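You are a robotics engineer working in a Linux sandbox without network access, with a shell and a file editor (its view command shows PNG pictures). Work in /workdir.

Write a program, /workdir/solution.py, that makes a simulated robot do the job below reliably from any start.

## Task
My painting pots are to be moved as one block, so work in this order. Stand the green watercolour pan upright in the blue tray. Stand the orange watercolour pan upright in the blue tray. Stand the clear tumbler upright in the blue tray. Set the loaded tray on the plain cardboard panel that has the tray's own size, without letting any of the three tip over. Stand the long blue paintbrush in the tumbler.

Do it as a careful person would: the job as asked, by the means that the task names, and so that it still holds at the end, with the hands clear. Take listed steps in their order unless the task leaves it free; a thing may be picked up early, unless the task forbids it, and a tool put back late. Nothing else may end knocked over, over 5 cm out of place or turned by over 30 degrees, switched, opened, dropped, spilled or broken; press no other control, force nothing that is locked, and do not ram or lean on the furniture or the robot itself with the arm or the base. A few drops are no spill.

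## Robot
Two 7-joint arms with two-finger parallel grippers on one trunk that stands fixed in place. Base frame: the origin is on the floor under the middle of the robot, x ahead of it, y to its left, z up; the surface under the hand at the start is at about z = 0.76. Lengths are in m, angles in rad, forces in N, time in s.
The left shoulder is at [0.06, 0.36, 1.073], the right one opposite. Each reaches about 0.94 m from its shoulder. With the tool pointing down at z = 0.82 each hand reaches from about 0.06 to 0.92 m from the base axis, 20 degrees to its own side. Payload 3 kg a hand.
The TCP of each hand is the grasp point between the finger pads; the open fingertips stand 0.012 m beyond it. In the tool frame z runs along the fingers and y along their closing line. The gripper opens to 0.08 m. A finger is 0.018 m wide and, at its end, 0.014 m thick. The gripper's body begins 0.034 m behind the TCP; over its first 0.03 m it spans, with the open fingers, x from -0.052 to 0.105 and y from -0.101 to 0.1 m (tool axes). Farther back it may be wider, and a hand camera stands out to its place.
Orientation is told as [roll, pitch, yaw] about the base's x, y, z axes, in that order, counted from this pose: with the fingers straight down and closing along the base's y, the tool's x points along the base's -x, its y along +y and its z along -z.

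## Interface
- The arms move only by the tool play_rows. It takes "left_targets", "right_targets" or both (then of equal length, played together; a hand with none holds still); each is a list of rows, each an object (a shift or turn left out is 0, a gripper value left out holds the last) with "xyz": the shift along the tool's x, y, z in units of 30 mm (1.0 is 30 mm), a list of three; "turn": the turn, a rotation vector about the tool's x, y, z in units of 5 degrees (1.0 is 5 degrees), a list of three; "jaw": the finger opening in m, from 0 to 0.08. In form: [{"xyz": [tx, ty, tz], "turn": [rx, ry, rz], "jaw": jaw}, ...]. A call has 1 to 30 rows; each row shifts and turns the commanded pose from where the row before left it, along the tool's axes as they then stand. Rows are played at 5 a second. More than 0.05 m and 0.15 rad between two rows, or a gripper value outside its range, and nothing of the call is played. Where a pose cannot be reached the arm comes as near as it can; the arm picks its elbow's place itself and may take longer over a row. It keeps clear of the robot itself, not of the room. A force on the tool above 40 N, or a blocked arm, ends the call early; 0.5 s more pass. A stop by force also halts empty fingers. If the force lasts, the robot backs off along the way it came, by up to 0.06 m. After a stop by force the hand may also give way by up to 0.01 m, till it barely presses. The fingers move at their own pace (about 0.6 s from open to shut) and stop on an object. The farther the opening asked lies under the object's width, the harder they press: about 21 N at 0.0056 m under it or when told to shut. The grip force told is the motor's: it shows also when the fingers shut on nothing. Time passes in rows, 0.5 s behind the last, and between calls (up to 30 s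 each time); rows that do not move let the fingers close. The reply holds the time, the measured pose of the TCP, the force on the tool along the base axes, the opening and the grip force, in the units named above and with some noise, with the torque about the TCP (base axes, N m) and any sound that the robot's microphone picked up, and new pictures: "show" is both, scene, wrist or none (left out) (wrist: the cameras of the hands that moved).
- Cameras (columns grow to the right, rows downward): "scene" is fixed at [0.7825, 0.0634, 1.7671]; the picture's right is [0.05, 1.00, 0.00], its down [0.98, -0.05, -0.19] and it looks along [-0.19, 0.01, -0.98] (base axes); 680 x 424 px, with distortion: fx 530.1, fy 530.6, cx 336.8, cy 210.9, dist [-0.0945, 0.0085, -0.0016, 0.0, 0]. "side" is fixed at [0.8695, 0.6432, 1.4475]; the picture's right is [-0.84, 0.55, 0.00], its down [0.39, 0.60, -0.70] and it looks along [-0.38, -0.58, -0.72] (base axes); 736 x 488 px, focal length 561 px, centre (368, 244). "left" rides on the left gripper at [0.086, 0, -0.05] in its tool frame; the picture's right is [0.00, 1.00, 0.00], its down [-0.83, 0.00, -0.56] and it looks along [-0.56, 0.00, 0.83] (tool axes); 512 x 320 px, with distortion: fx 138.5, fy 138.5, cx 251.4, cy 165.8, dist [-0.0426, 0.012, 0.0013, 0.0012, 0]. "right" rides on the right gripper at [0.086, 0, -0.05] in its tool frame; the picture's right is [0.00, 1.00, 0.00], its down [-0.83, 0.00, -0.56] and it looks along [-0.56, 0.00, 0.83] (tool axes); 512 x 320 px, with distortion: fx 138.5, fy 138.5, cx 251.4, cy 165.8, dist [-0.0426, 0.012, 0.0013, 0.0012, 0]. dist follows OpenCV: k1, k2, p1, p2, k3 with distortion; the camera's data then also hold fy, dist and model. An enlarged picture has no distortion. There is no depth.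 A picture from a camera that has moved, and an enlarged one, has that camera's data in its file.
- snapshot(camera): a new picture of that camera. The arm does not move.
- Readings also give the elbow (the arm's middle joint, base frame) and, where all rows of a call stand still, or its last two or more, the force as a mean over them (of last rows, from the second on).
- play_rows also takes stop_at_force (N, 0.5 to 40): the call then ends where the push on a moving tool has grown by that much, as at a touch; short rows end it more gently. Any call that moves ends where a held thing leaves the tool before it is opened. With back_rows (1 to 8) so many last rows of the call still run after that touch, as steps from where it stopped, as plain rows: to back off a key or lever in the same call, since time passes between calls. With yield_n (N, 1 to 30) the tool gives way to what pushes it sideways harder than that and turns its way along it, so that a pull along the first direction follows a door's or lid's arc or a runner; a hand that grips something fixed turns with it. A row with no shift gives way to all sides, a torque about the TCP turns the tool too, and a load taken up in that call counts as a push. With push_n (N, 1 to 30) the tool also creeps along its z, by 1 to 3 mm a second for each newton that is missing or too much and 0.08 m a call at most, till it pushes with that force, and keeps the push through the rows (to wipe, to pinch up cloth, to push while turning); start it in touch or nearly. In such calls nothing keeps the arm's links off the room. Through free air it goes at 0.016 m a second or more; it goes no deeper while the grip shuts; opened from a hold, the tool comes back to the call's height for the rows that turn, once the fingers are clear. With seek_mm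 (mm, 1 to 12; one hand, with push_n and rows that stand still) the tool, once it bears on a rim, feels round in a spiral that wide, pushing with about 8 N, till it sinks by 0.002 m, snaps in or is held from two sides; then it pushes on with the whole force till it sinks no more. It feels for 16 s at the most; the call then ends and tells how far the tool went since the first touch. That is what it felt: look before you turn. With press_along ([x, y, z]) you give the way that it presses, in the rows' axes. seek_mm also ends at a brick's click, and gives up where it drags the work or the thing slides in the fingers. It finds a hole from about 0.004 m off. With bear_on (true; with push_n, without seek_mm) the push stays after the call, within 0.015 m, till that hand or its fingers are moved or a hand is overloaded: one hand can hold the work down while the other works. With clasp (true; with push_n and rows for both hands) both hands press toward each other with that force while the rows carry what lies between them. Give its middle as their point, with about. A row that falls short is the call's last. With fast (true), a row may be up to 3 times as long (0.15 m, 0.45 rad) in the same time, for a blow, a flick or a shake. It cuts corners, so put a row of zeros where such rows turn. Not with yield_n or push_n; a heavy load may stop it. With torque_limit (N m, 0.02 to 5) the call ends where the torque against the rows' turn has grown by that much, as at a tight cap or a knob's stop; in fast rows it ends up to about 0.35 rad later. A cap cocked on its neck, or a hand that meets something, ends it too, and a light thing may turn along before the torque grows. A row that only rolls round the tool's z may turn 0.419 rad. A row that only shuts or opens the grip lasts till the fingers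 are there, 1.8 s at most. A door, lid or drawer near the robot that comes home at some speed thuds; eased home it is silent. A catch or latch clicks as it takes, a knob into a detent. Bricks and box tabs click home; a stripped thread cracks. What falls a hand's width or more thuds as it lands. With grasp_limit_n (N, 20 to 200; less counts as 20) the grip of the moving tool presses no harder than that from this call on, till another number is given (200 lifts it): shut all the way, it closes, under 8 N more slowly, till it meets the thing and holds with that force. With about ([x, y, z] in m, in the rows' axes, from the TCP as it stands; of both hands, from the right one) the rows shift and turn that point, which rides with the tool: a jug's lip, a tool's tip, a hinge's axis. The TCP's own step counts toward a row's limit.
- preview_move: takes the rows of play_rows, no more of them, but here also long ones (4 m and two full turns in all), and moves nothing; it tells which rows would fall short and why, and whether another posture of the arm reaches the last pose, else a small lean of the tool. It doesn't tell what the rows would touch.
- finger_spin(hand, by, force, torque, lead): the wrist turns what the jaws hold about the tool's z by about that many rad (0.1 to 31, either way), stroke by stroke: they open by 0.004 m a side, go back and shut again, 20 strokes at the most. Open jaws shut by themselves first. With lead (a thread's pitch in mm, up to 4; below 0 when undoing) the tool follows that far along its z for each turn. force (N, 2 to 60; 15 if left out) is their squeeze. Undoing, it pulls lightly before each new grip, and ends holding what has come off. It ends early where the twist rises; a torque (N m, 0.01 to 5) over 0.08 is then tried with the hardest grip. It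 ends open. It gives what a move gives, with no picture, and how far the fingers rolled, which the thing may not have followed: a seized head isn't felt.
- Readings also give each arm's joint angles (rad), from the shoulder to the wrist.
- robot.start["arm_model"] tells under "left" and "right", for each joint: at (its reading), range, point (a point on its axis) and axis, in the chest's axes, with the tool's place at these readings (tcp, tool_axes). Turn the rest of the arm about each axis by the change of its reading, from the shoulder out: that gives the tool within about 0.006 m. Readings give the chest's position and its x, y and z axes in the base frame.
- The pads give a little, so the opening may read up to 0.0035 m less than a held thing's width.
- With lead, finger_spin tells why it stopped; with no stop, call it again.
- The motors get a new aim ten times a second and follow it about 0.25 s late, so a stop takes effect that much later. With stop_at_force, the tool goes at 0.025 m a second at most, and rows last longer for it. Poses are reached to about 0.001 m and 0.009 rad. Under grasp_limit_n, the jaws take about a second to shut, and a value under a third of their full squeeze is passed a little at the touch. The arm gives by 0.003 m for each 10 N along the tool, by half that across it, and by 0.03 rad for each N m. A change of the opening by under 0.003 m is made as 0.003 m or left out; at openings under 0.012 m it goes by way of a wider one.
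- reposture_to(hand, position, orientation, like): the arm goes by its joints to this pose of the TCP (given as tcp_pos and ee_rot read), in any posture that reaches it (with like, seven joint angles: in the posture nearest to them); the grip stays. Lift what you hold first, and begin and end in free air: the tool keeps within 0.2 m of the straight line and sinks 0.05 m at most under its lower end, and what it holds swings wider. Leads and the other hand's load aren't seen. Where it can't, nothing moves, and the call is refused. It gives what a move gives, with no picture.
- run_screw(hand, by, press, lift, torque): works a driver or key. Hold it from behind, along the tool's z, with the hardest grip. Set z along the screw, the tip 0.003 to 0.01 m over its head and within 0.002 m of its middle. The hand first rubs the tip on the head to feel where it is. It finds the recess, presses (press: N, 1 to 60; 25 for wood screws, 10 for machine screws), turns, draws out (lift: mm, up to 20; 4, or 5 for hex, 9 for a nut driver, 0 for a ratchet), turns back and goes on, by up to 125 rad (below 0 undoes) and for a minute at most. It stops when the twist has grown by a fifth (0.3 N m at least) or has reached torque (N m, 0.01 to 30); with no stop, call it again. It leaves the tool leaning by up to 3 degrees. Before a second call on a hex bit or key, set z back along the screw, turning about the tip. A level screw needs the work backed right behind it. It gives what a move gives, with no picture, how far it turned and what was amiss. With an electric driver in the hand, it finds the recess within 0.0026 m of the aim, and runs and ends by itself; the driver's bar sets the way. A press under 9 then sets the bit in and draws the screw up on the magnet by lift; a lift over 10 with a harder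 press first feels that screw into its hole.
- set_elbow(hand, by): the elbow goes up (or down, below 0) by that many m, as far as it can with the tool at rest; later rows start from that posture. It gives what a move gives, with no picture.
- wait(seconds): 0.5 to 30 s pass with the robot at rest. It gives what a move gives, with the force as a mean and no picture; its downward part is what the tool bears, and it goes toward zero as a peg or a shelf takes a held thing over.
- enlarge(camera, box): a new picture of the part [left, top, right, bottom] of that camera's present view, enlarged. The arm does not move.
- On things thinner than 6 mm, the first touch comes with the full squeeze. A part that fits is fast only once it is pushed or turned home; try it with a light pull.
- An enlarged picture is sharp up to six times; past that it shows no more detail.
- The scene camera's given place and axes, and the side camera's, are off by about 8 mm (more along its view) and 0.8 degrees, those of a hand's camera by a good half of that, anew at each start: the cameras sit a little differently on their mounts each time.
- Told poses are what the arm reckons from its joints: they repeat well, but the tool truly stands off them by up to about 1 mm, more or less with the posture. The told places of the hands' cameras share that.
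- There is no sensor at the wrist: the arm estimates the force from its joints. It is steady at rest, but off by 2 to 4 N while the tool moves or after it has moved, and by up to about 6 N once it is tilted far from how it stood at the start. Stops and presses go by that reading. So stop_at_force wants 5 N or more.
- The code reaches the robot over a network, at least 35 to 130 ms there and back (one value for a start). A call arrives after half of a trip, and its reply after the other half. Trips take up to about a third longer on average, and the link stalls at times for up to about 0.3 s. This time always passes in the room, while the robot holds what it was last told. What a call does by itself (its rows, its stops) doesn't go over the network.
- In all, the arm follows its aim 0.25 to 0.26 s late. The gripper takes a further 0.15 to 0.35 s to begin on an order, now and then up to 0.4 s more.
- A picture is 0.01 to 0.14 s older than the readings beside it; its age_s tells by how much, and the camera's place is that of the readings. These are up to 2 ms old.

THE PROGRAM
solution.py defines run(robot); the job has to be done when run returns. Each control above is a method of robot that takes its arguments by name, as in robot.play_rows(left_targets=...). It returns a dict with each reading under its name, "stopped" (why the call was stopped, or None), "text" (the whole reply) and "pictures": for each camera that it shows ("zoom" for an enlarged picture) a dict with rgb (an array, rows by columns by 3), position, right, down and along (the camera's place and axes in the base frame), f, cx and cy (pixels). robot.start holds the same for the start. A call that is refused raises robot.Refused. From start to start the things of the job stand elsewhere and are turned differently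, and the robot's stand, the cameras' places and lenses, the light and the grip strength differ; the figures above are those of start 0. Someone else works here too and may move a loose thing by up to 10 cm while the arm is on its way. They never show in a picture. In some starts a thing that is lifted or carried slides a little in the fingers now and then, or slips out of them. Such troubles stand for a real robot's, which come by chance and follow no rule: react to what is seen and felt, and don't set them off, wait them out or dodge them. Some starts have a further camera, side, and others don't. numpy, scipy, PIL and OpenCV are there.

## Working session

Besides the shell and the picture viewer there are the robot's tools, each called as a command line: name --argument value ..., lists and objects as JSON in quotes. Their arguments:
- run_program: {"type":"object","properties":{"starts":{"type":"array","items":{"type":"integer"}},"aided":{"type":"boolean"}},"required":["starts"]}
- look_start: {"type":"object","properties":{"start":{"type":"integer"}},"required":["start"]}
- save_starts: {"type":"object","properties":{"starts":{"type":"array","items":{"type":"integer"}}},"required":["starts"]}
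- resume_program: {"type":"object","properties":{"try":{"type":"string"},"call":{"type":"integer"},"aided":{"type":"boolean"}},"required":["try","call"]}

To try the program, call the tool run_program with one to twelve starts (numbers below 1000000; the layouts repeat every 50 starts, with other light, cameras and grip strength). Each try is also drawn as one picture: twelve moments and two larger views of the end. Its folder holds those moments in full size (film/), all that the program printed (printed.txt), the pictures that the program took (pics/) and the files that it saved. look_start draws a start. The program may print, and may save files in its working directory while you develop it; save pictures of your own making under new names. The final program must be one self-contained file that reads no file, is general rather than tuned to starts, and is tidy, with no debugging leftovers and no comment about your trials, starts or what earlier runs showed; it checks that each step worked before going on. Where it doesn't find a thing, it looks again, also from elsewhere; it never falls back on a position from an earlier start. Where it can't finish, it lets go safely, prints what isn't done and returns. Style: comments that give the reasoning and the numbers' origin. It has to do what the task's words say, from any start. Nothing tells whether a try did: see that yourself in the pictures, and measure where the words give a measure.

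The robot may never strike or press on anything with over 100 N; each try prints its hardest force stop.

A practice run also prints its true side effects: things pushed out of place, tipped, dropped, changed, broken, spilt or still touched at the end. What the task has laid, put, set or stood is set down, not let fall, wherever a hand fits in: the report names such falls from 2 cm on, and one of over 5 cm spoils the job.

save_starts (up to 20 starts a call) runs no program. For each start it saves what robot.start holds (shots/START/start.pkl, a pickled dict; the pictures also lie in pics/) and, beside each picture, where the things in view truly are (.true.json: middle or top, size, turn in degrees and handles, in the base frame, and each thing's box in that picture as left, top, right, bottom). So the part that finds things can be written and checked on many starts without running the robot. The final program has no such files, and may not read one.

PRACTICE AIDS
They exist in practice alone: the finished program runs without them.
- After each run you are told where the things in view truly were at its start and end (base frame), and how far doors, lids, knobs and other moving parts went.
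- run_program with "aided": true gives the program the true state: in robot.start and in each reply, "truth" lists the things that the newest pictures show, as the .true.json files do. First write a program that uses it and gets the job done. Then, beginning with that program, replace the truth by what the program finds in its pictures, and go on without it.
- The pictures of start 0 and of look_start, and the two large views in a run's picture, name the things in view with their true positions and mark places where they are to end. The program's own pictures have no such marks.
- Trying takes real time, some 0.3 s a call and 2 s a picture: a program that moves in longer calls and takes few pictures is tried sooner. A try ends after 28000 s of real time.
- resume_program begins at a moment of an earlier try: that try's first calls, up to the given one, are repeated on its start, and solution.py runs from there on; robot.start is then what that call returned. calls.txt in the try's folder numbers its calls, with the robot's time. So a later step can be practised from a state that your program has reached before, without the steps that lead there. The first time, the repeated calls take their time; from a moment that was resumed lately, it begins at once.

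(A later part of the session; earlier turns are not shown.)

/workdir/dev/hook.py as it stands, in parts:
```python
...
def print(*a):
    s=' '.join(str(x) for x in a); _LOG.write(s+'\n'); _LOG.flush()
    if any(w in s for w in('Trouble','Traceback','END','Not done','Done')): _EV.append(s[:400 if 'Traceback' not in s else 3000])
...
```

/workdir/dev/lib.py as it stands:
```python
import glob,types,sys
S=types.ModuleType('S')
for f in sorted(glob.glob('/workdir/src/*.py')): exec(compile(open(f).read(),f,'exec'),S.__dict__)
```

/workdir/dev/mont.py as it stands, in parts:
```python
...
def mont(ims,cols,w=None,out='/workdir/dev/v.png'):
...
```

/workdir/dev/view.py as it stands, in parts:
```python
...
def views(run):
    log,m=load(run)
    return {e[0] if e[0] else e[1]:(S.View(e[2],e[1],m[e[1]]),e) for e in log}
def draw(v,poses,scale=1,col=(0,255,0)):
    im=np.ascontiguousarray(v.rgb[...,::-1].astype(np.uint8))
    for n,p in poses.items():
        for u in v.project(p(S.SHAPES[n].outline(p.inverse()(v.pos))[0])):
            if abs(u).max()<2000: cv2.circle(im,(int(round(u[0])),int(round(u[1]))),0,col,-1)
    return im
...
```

View /workdir/dev/v.png

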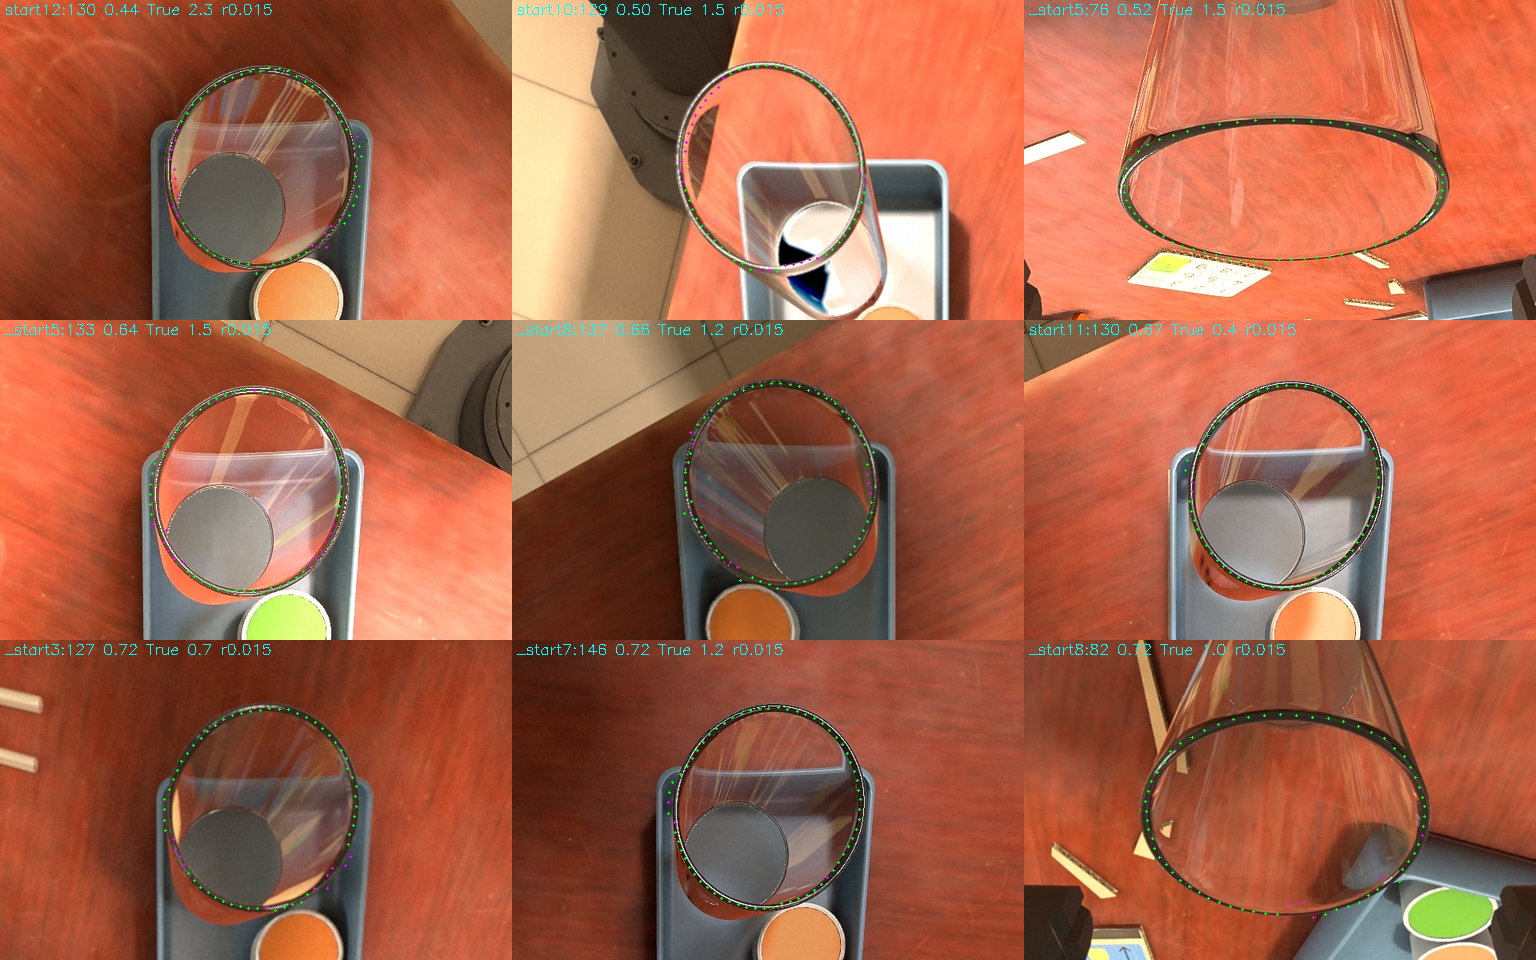

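```bash
cd /workdir; python3 - <<'E'
import sys; sys.path.insert(0,'dev')
from view import *
im=cv2.imread('dev/v1.png')[:320]
V=views('009_start5'); ks=[k for k in V if isinstance(k,int)]
print(ks)
ims=[im[:,i*512:(i+1)*512] for i in range(3)]
for k in [k for k in ks if k>40][:3]:
    v,e=V[k]; i=draw(v,{}); cv2.putText(i,str(k),(4,14),0,0.5,(255,255,0),1); ims.append(i)
mont(ims,3,512)
E
```

```text
[3, 5, 7, 10, 12, 14, 17, 18, 21, 24, 26, 28, 29, 35, 36, 38, 41, 43, 44, 46, 47, 48, 49, 50, 51, 52, 53, 55, 57, 59, 61, 63, 65, 68, 70, 71, 73, 75, 76, 78, 80, 81, 83, 85, 87]
```

View /workdir/dev/v.png

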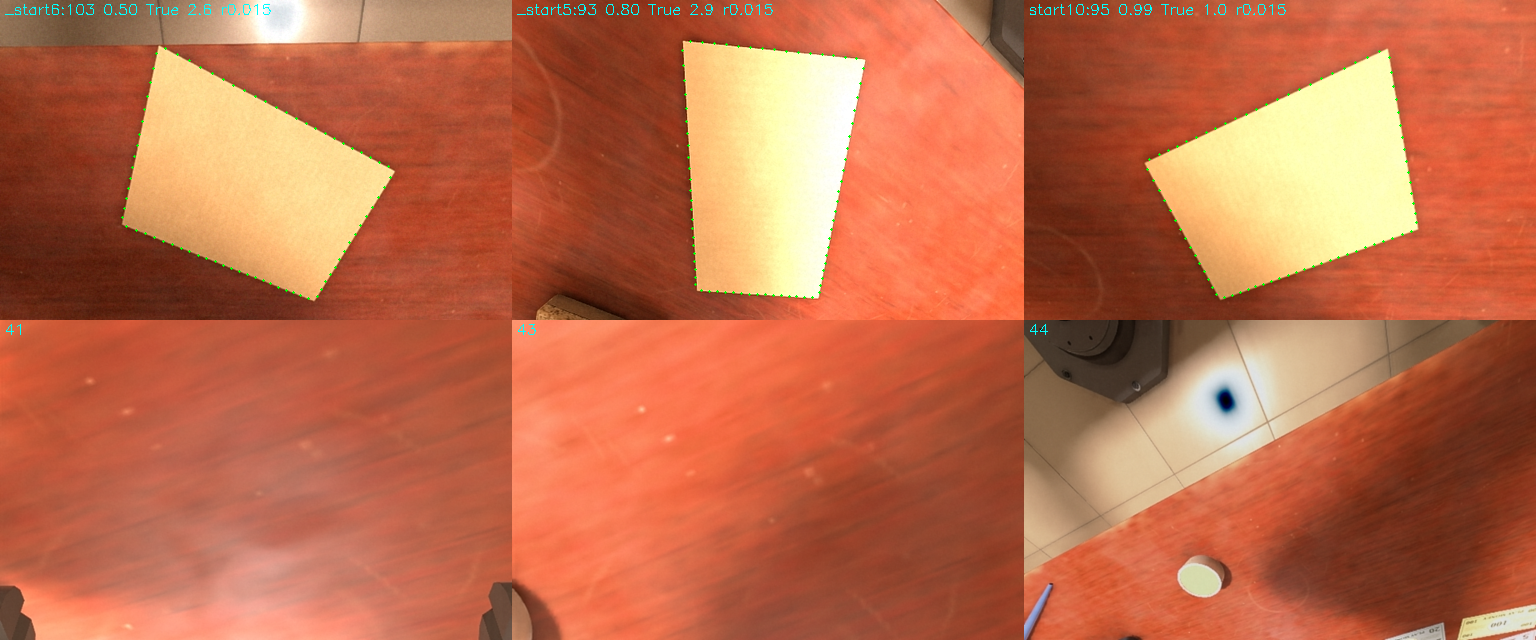

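```bash
cd /workdir; for d in runs/010_*; do echo "== $d"; grep -E "SLID|held brush|take brush|Trouble|STOPPED" $d/dev.txt | cut -c1-130 | grep -v "SLID brush" | head -14; done | head -120
```

```text
== runs/010_start10
      [138] held brush: centre in tool [-28.    0.6   9. ] yaw 13.0 tilt 2 z [0.76, 0.77]
      [140] held brush: centre in tool [-28.    0.3   9.3] yaw 12.0 tilt 2 z [0.784, 0.796]
   [140] t=202.8 take brush right cost 0.6 yaw 3.36,-0.00->2.36,1.05 gap 0.0077
      [144] held brush: centre in tool [-28.1  -0.1   9.6] yaw -46.0 tilt 60 z [0.861, 1.061]
      [146] held brush: centre in tool [-27.6  -0.5   9.7] yaw -45.0 tilt 60 z [0.868, 1.068]
      [147] held brush: centre in tool [-27.6  -0.5   9.7] yaw -45.0 tilt 60 z [0.868, 1.068]
      [149] held brush: centre in tool [-27.7   0.4   9.6] yaw -45.0 tilt 60 z [0.78, 0.98]
== runs/010_start11
      [139] held brush: centre in tool [-32.7   0.3   8.7] yaw 11.0 tilt 1 z [0.76, 0.77]
      [141] held brush: centre in tool [-32.5  -0.7   9.5] yaw 10.0 tilt 1 z [0.783, 0.796]
   [141] t=206.5 take brush right cost 0.2 yaw 3.33,-0.00->2.36,1.05 gap 0.0081
      [143] held brush: centre in tool [-33.    0.3  13.1] yaw -45.0 tilt 69 z [0.846, 1.06]
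Trouble: slid (truth)
      [144] held brush: centre in tool [-33.    0.3  13.1] yaw -45.0 tilt 69 z [0.846, 1.06]
      [145] held brush: centre in tool [-33.    0.3  13.1] yaw -45.0 tilt 69 z [0.846, 1.06]
      [162] held brush: centre in tool [ 5.3 -0.1  8.6] yaw 11.0 tilt 4 z [0.76, 0.77]
      [164] held brush: centre in tool [ 6.1 -0.1  8.4] yaw 11.0 tilt 4 z [0.785, 0.796]
   [164] t=263.7 take brush right cost 1.3 yaw 0.19,-0.00->0.52,-1.05 gap 0.0072
      [167] held brush: centre in tool [ 4.9 -0.1  8.3] yaw 31.0 tilt 60 z [0.86, 1.06]
      [169] held brush: centre in tool [5.3 0.2 8. ] yaw 31.0 tilt 60 z [0.867, 1.067]
      [170] held brush: centre in tool [5.3 0.2 8. ] yaw 31.0 tilt 60 z [0.867, 1.067]
      [171] t=274.7 STOPPED: stopped in row 8 (right hand): the force on the tool changed by as much as was asked; the commanded p
== runs/010_start12
      [138] held brush: centre in tool [ 5.3 -0.9  8.9] yaw 94.0 tilt 2 z [0.76, 0.77]
      [140] held brush: centre in tool [ 6.2 -0.2  9.1] yaw 94.0 tilt 2 z [0.785, 0.795]
   [140] t=197.5 take brush right cost 1.1 yaw 1.64,-0.00->1.57,-1.05 gap 0.0073
      [141] t=200.7 STOPPED: stopped in row 12 (right hand): the held thing left the tool; the commanded pose is now the measured 
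Trouble: the right hand didn't get where it was sent (stopped in row 12 (right hand): the held thing left the tool; the commanded 
      [142] held brush: centre in tool [-16.2   5.9  79.9] yaw 93.0 tilt 0 z [0.76, 0.77]
      [143] held brush: centre in tool [-16.2   5.9  79.9] yaw 93.0 tilt 0 z [0.76, 0.77]
      [159] held brush: centre in tool [ 5.7 -1.   9.5] yaw 93.0 tilt 4 z [0.76, 0.77]
      [161] held brush: centre in tool [ 5.5 -1.1  9.4] yaw 93.0 tilt 4 z [0.784, 0.794]
   [161] t=231.8 take brush right cost 1.1 yaw 1.62,-0.00->1.57,-1.05 gap 0.0073
      [164] held brush: centre in tool [5.2 0.1 9. ] yaw 90.0 tilt 60 z [0.859, 1.059]
      [166] held brush: centre in tool [5.  0.1 8.9] yaw 89.0 tilt 60 z [0.868, 1.068]
      [167] held brush: centre in tool [5.  0.1 8.9] yaw 89.0 tilt 60 z [0.868, 1.068]
      [169] held brush: centre in tool [ 4.8 -0.3  8.9] yaw 90.0 tilt 60 z [0.779, 0.979]
== runs/010_start3
      [143] held brush: centre in tool [-26.   -0.2   9.1] yaw -88.0 tilt 1 z [0.76, 0.77]
      [145] held brush: centre in tool [-26.1  -0.4   9. ] yaw -88.0 tilt 1 z [0.784, 0.796]
   [145] t=200.8 take brush right cost 0.0 yaw 1.61,-0.00->1.57,1.05 gap 0.0078
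      [148] held brush: centre in tool [-25.9  -0.3   9.6] yaw -90.0 tilt 59 z [0.861, 1.06]
      [150] held brush: centre in tool [-25.1  -0.4   9.1] yaw -90.0 tilt 59 z [0.869, 1.068]
      [151] held brush: centre in tool [-26.   -0.4   9.6] yaw -90.0 tilt 59 z [0.869, 1.068]
      [153] held brush: centre in tool [-26.4  -0.2   9.5] yaw -90.0 tilt 60 z [0.781, 0.98]
== runs/010_start4
      [141] held brush: centre in tool [-26.9   0.5   8.2] yaw -90.0 tilt 2 z [0.76, 0.77]
      [143] held brush: centre in tool [-27.1   0.5   7.9] yaw -90.0 tilt 2 z [0.786, 0.796]
   [143] t=225.1 take brush right cost 0.7 yaw 1.57,-0.00->1.57,1.05 gap 0.008
      [146] held brush: centre in tool [-27.2  -0.4   7.8] yaw -90.0 tilt 60 z [0.862, 1.062]
      [148] held brush: centre in tool [-27.    0.3   7.7] yaw -90.0 tilt 60 z [0.869, 1.069]
      [149] held brush: centre in tool [-27.    0.3   7.7] yaw -90.0 tilt 60 z [0.869, 1.069]
      [151] held brush: centre in tool [-26.2   0.3   8.6] yaw -90.0 tilt 60 z [0.781, 0.981]
== runs/010_start5
      [141] held brush: centre in tool [-28.    0.5   8.9] yaw -70.0 tilt 2 z [0.76, 0.77]
      [143] held brush: centre in tool [-28.1  -0.2   8.8] yaw -70.0 tilt 1 z [0.785, 0.795]
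   [143] t=216.2 take brush right cost 0.0 yaw 1.91,-0.00->1.83,1.05 gap 0.008
      [146] held brush: centre in tool [-27.9   0.2   8.5] yaw -74.0 tilt 60 z [0.859, 1.059]
      [148] held brush: centre in tool [-27.3  -0.5   8.7] yaw -75.0 tilt 60 z [0.868, 1.068]
      [149] held brush: centre in tool [-27.3  -0.5   8.7] yaw -75.0 tilt 60 z [0.868, 1.068]
      [151] held brush: centre in tool [-27.6  -0.2   8.1] yaw -74.0 tilt 60 z [0.78, 0.98]
== runs/010_start6
      [145] held brush: centre in tool [-30.1   0.2   8.4] yaw -110.0 tilt 2 z [0.76, 0.77]
      [147] held brush: centre in tool [-29.5   0.2   8.9] yaw -110.0 tilt 2 z [0.785, 0.796]
   [147] t=213.7 take brush right cost 0.0 yaw 1.21,-0.00->1.31,1.05 gap 0.0081
      [151] held brush: centre in tool [-30.6   0.5   8.6] yaw -105.0 tilt 60 z [0.857, 1.056]
      [153] held brush: centre in tool [-29.6   0.3   8.5] yaw -104.0 tilt 60 z [0.864, 1.065]
      [154] held brush: centre in tool [-30.5   0.3   9. ] yaw -104.0 tilt 60 z [0.864, 1.065]
      [156] held brush: centre in tool [-30.4   0.8   8.5] yaw -104.0 tilt 60 z [0.779, 0.978]
== runs/010_start7
      [154] held brush: centre in tool [-27.3   0.2   8.3] yaw -63.0 tilt 2 z [0.76, 0.77]
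      [156] held brush: centre in tool [-27.2   0.3  13.6] yaw -62.0 tilt 12 z [0.757, 0.812]
Trouble: slid (truth)
      [157] held brush: centre in tool [-27.2   0.3  13.6] yaw -62.0 tilt 12 z [0.757, 0.812]
      [158] held brush: centre in tool [-27.2   0.3  13.6] yaw -62.0 tilt 12 z [0.757, 0.812]
      [173] held brush: centre in tool [-3.8 -0.7  8.4] yaw -62.0 tilt 2 z [0.76, 0.77]
      [175] held brush: centre in tool [-4.  -0.8  8.6] yaw -62.0 tilt 2 z [0.784, 0.796]
   [175] t=244.0 take brush right cost 2.6 yaw 2.06,-0.00->2.09,1.05 gap 0.0073
      [178] held brush: centre in tool [-3.9 -0.2  8.2] yaw -60.0 tilt 60 z [0.86, 1.06]
      [180] held brush: centre in tool [-2.9  0.   8.6] yaw -59.0 tilt 60 z [0.868, 1.068]
      [181] held brush: centre in tool [-3.3 -0.5  7.8] yaw -59.0 tilt 60 z [0.868, 1.068]
      [183] held brush: centre in tool [-3.4 -0.4  8.6] yaw -60.0 tilt 60 z [0.781, 0.981]
== runs/010_start8
      [94] t=146.1 STOPPED: stopped in row 3 (right hand): the force on the tool changed by as much as was asked; the commanded po
      [145] held brush: centre in tool [-26.1  -0.2   9. ] yaw -91.0 tilt 4 z [0.76, 0.77]
      [147] held brush: centre in tool [-26.1  -0.4   9.4] yaw -91.0 tilt 4 z [0.784, 0.795]
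   [147] t=207.5 take brush right cost 0.7 yaw 1.57,-0.00->1.57,1.05 gap 0.0079
      [151] held brush: centre in tool [-25.9   0.2   9. ] yaw -90.0 tilt 61 z [0.859, 1.06]
      [153] held brush: centre in tool [-26.3  -0.2   9.6] yaw -91.0 tilt 60 z [0.869, 1.068]
      [154] held brush: centre in tool [-25.5  -0.2   9.1] yaw -91.0 tilt 60 z [0.869, 1.068]
      [156] held brush: centre in tool [-26.   -0.1   9.4] yaw -91.0 tilt 60 z [0.782, 0.982]
== runs/010_start9
Trouble: the brush doesn't stay in one place
Trouble: the brush doesn't stay in one place
Trouble: the brush doesn't stay in one place
      [224] held brush: centre in tool [-3.9 -0.7  9.3] yaw 60.0 tilt 1 z [0.76, 0.77]
      [227] held brush: centre in tool [-3.8 -0.2  9.9] yaw 60.0 tilt 1 z [0.784, 0.794]
   [227] t=310.4 take brush left cost 3.5 yaw -2.10,-0.00->-3.14,1.05 gap 0.0076
      [230] held brush: centre in tool [-4.1  0.4  9.5] yaw 0.0 tilt 60 z [0.859, 1.059]
      [232] held brush: centre in tool [-4.5  0.7  8.4] yaw 0.0 tilt 60 z [0.867, 1.068]
      [233] held brush: centre in tool [-4.5  0.7  8.4] yaw 0.0 tilt 60 z [0.867, 1.068]
      [235] held brush: centre in tool [-4.8  0.1  9.1] yaw 0.0 tilt 60 z [0.78, 0.98]
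```

```bash
cd /workdir; cp -r src dev/src_v1; grep -n -B3 -A6 "STOPPED" runs/010_start8/dev.txt | cut -c1-420; python3 dev/t6.py 2>&1 | tail -12; cat dev/t5.py dev/data.py
```

```text
52-   [90] t=142.1 follow at [0.619 0.099 0.868] gap 0.0636
53-      [91] held tumbler: centre in tool [ 0.3 -0.3 23.5] yaw -96.0 tilt 0 z [0.801, 0.886]
54-   [91] t=142.1 watch_tray err [-0.9  1.3] -0.7deg
55:      [94] t=146.1 STOPPED: stopped in row 3 (right hand): the force on the tool changed by as much as was asked; the commanded pose now lies on the row's line, as far along as the tool got {'right_tcp_pos': [0.6182, 0.1011, 0.8303], 'right_wrist_force': [0.7, 1.2, -1.2], 'right_finger_gap': 0.0636, 'right_grip_force': 30.5}
56-   [96] t=148.8 release 
57-      [97] truth tumbler: [0.619, 0.099, 0.844] -96.0 -> [0.619, 0.102, 0.806] -96.0 tilt 0
58-   [97] t=148.8 look right tray True err [-1.2  1.1] -0.6deg
59-   [98] t=148.8 look right tumbler True err [-1.7 -0.5]
60-Now setting the tray on the panel
61-   [100] t=153.6 look right panel True err [-1.2  0.6] -0.1deg
tray time 0.49 {'scene': '27/30', 'side': '27/30', 'left': '13/30', 'right': '9/30', 'park': '6/6', 'mid': '3/6', 'calw': '16/36'}
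panel time 0.50 {'scene': '17/26', 'side': '14/26', 'left': '0/26', 'right': '8/26', 'park': '6/6', 'mid': '4/6', 'calw': '9/36'}
brush time 0.82 {'scene': '27/30', 'side': '29/30', 'left': '12/30', 'right': '19/30', 'park': '6/6', 'mid': '4/6', 'calw': '16/36'}
9right brush BAD [530.8 -71.9] e[-16.2 -17.9] a-180 0.72
10scene brush BAD [567.2  99.8] e[-60.8 -18.2] a-179 0.78
10right tray BAD [642.4 -10. ] e[-1.6 -1. ] a6 0.7
10left brush BAD [566.3 104.2] e[-61.7 -13.8] a177 0.69
11scene brush BAD [508.1  -9.5] e[-59.9  27.5] a177 0.78
26side brush BAD [476.2  34. ] e[0.2 5. ] a179 0.76
26:12right tray BAD [605.7  78.9] e[-4.3  2.9] a6 0.64
7:11right brush BAD [492.4 -97.6] e[ 12.4 -25.6] a-0 0.7
9:11right brush BAD [552.  -47.4] e[5.  6.6] a1 0.94
import sys; sys.path.insert(0,'dev')
from lib import S; from data import *; import cv2,time
np.set_printoptions(precision=1,suppress=True,linewidth=150)
K={'green':'green pan','orange':'orange pan'}
def err(p,t,sh):
    e=(p.pos[:2]-t['centre'][:2])*1000
    return e, (np.degrees(S.wrap(p.yaw-np.radians(t['yaw']),sh.period)) if sh.period else 0)
if __name__=='__main__':
  for d in sorted(glob.glob('runs/006_*')):
    log,T=run_log(d); M=pickle.load(open(d+'/mounts.pkl','rb')); out=[]
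    for tag,c,st,p in log:
        if tag in NAMES and 'dist' not in p:
            n=NAMES[tag]; sh=S.SHAPES[K.get(n,n)]; v=S.View(p,c,M[c]); cc=T[n]['centre']
            t=time.time(); pose,share=S.detect(v,sh,0.76,[(cc[i]-.1,cc[i]+.1) for i in (0,1)])
            if pose is None: out.append(n+' NONE'); continue
            e,a=err(pose,T[n],sh); out.append(f'{n} {e} {a:.1f} {share:.2f}')
    print(d[9:],' | '.join(out))
import pickle, glob, json, numpy as np
NAMES={'green watercolour pan':'green','orange watercolour pan':'orange','tumbler':'tumbler','parts tray':'tray','cardboard panel':'panel','art brush':'brush'}
def tdict(things): return {NAMES[t['name']]:t for t in things if t['name'] in NAMES and 'centre' in t}
def start_pics(i):
    s=pickle.load(open(f'/workdir/shots/{i}/start.pkl','rb')); T={}
    for f in glob.glob(f'/workdir/shots/{i}/pics/*.true.json'): T.update(tdict(json.load(open(f))['things']))
    return s['pictures'],T
def run_log(d):
    log=pickle.load(open(d+'/log.pkl','rb')); T={}
    for _,_,st,_ in log: T.update(tdict(st['truth']))
    return log,T
```

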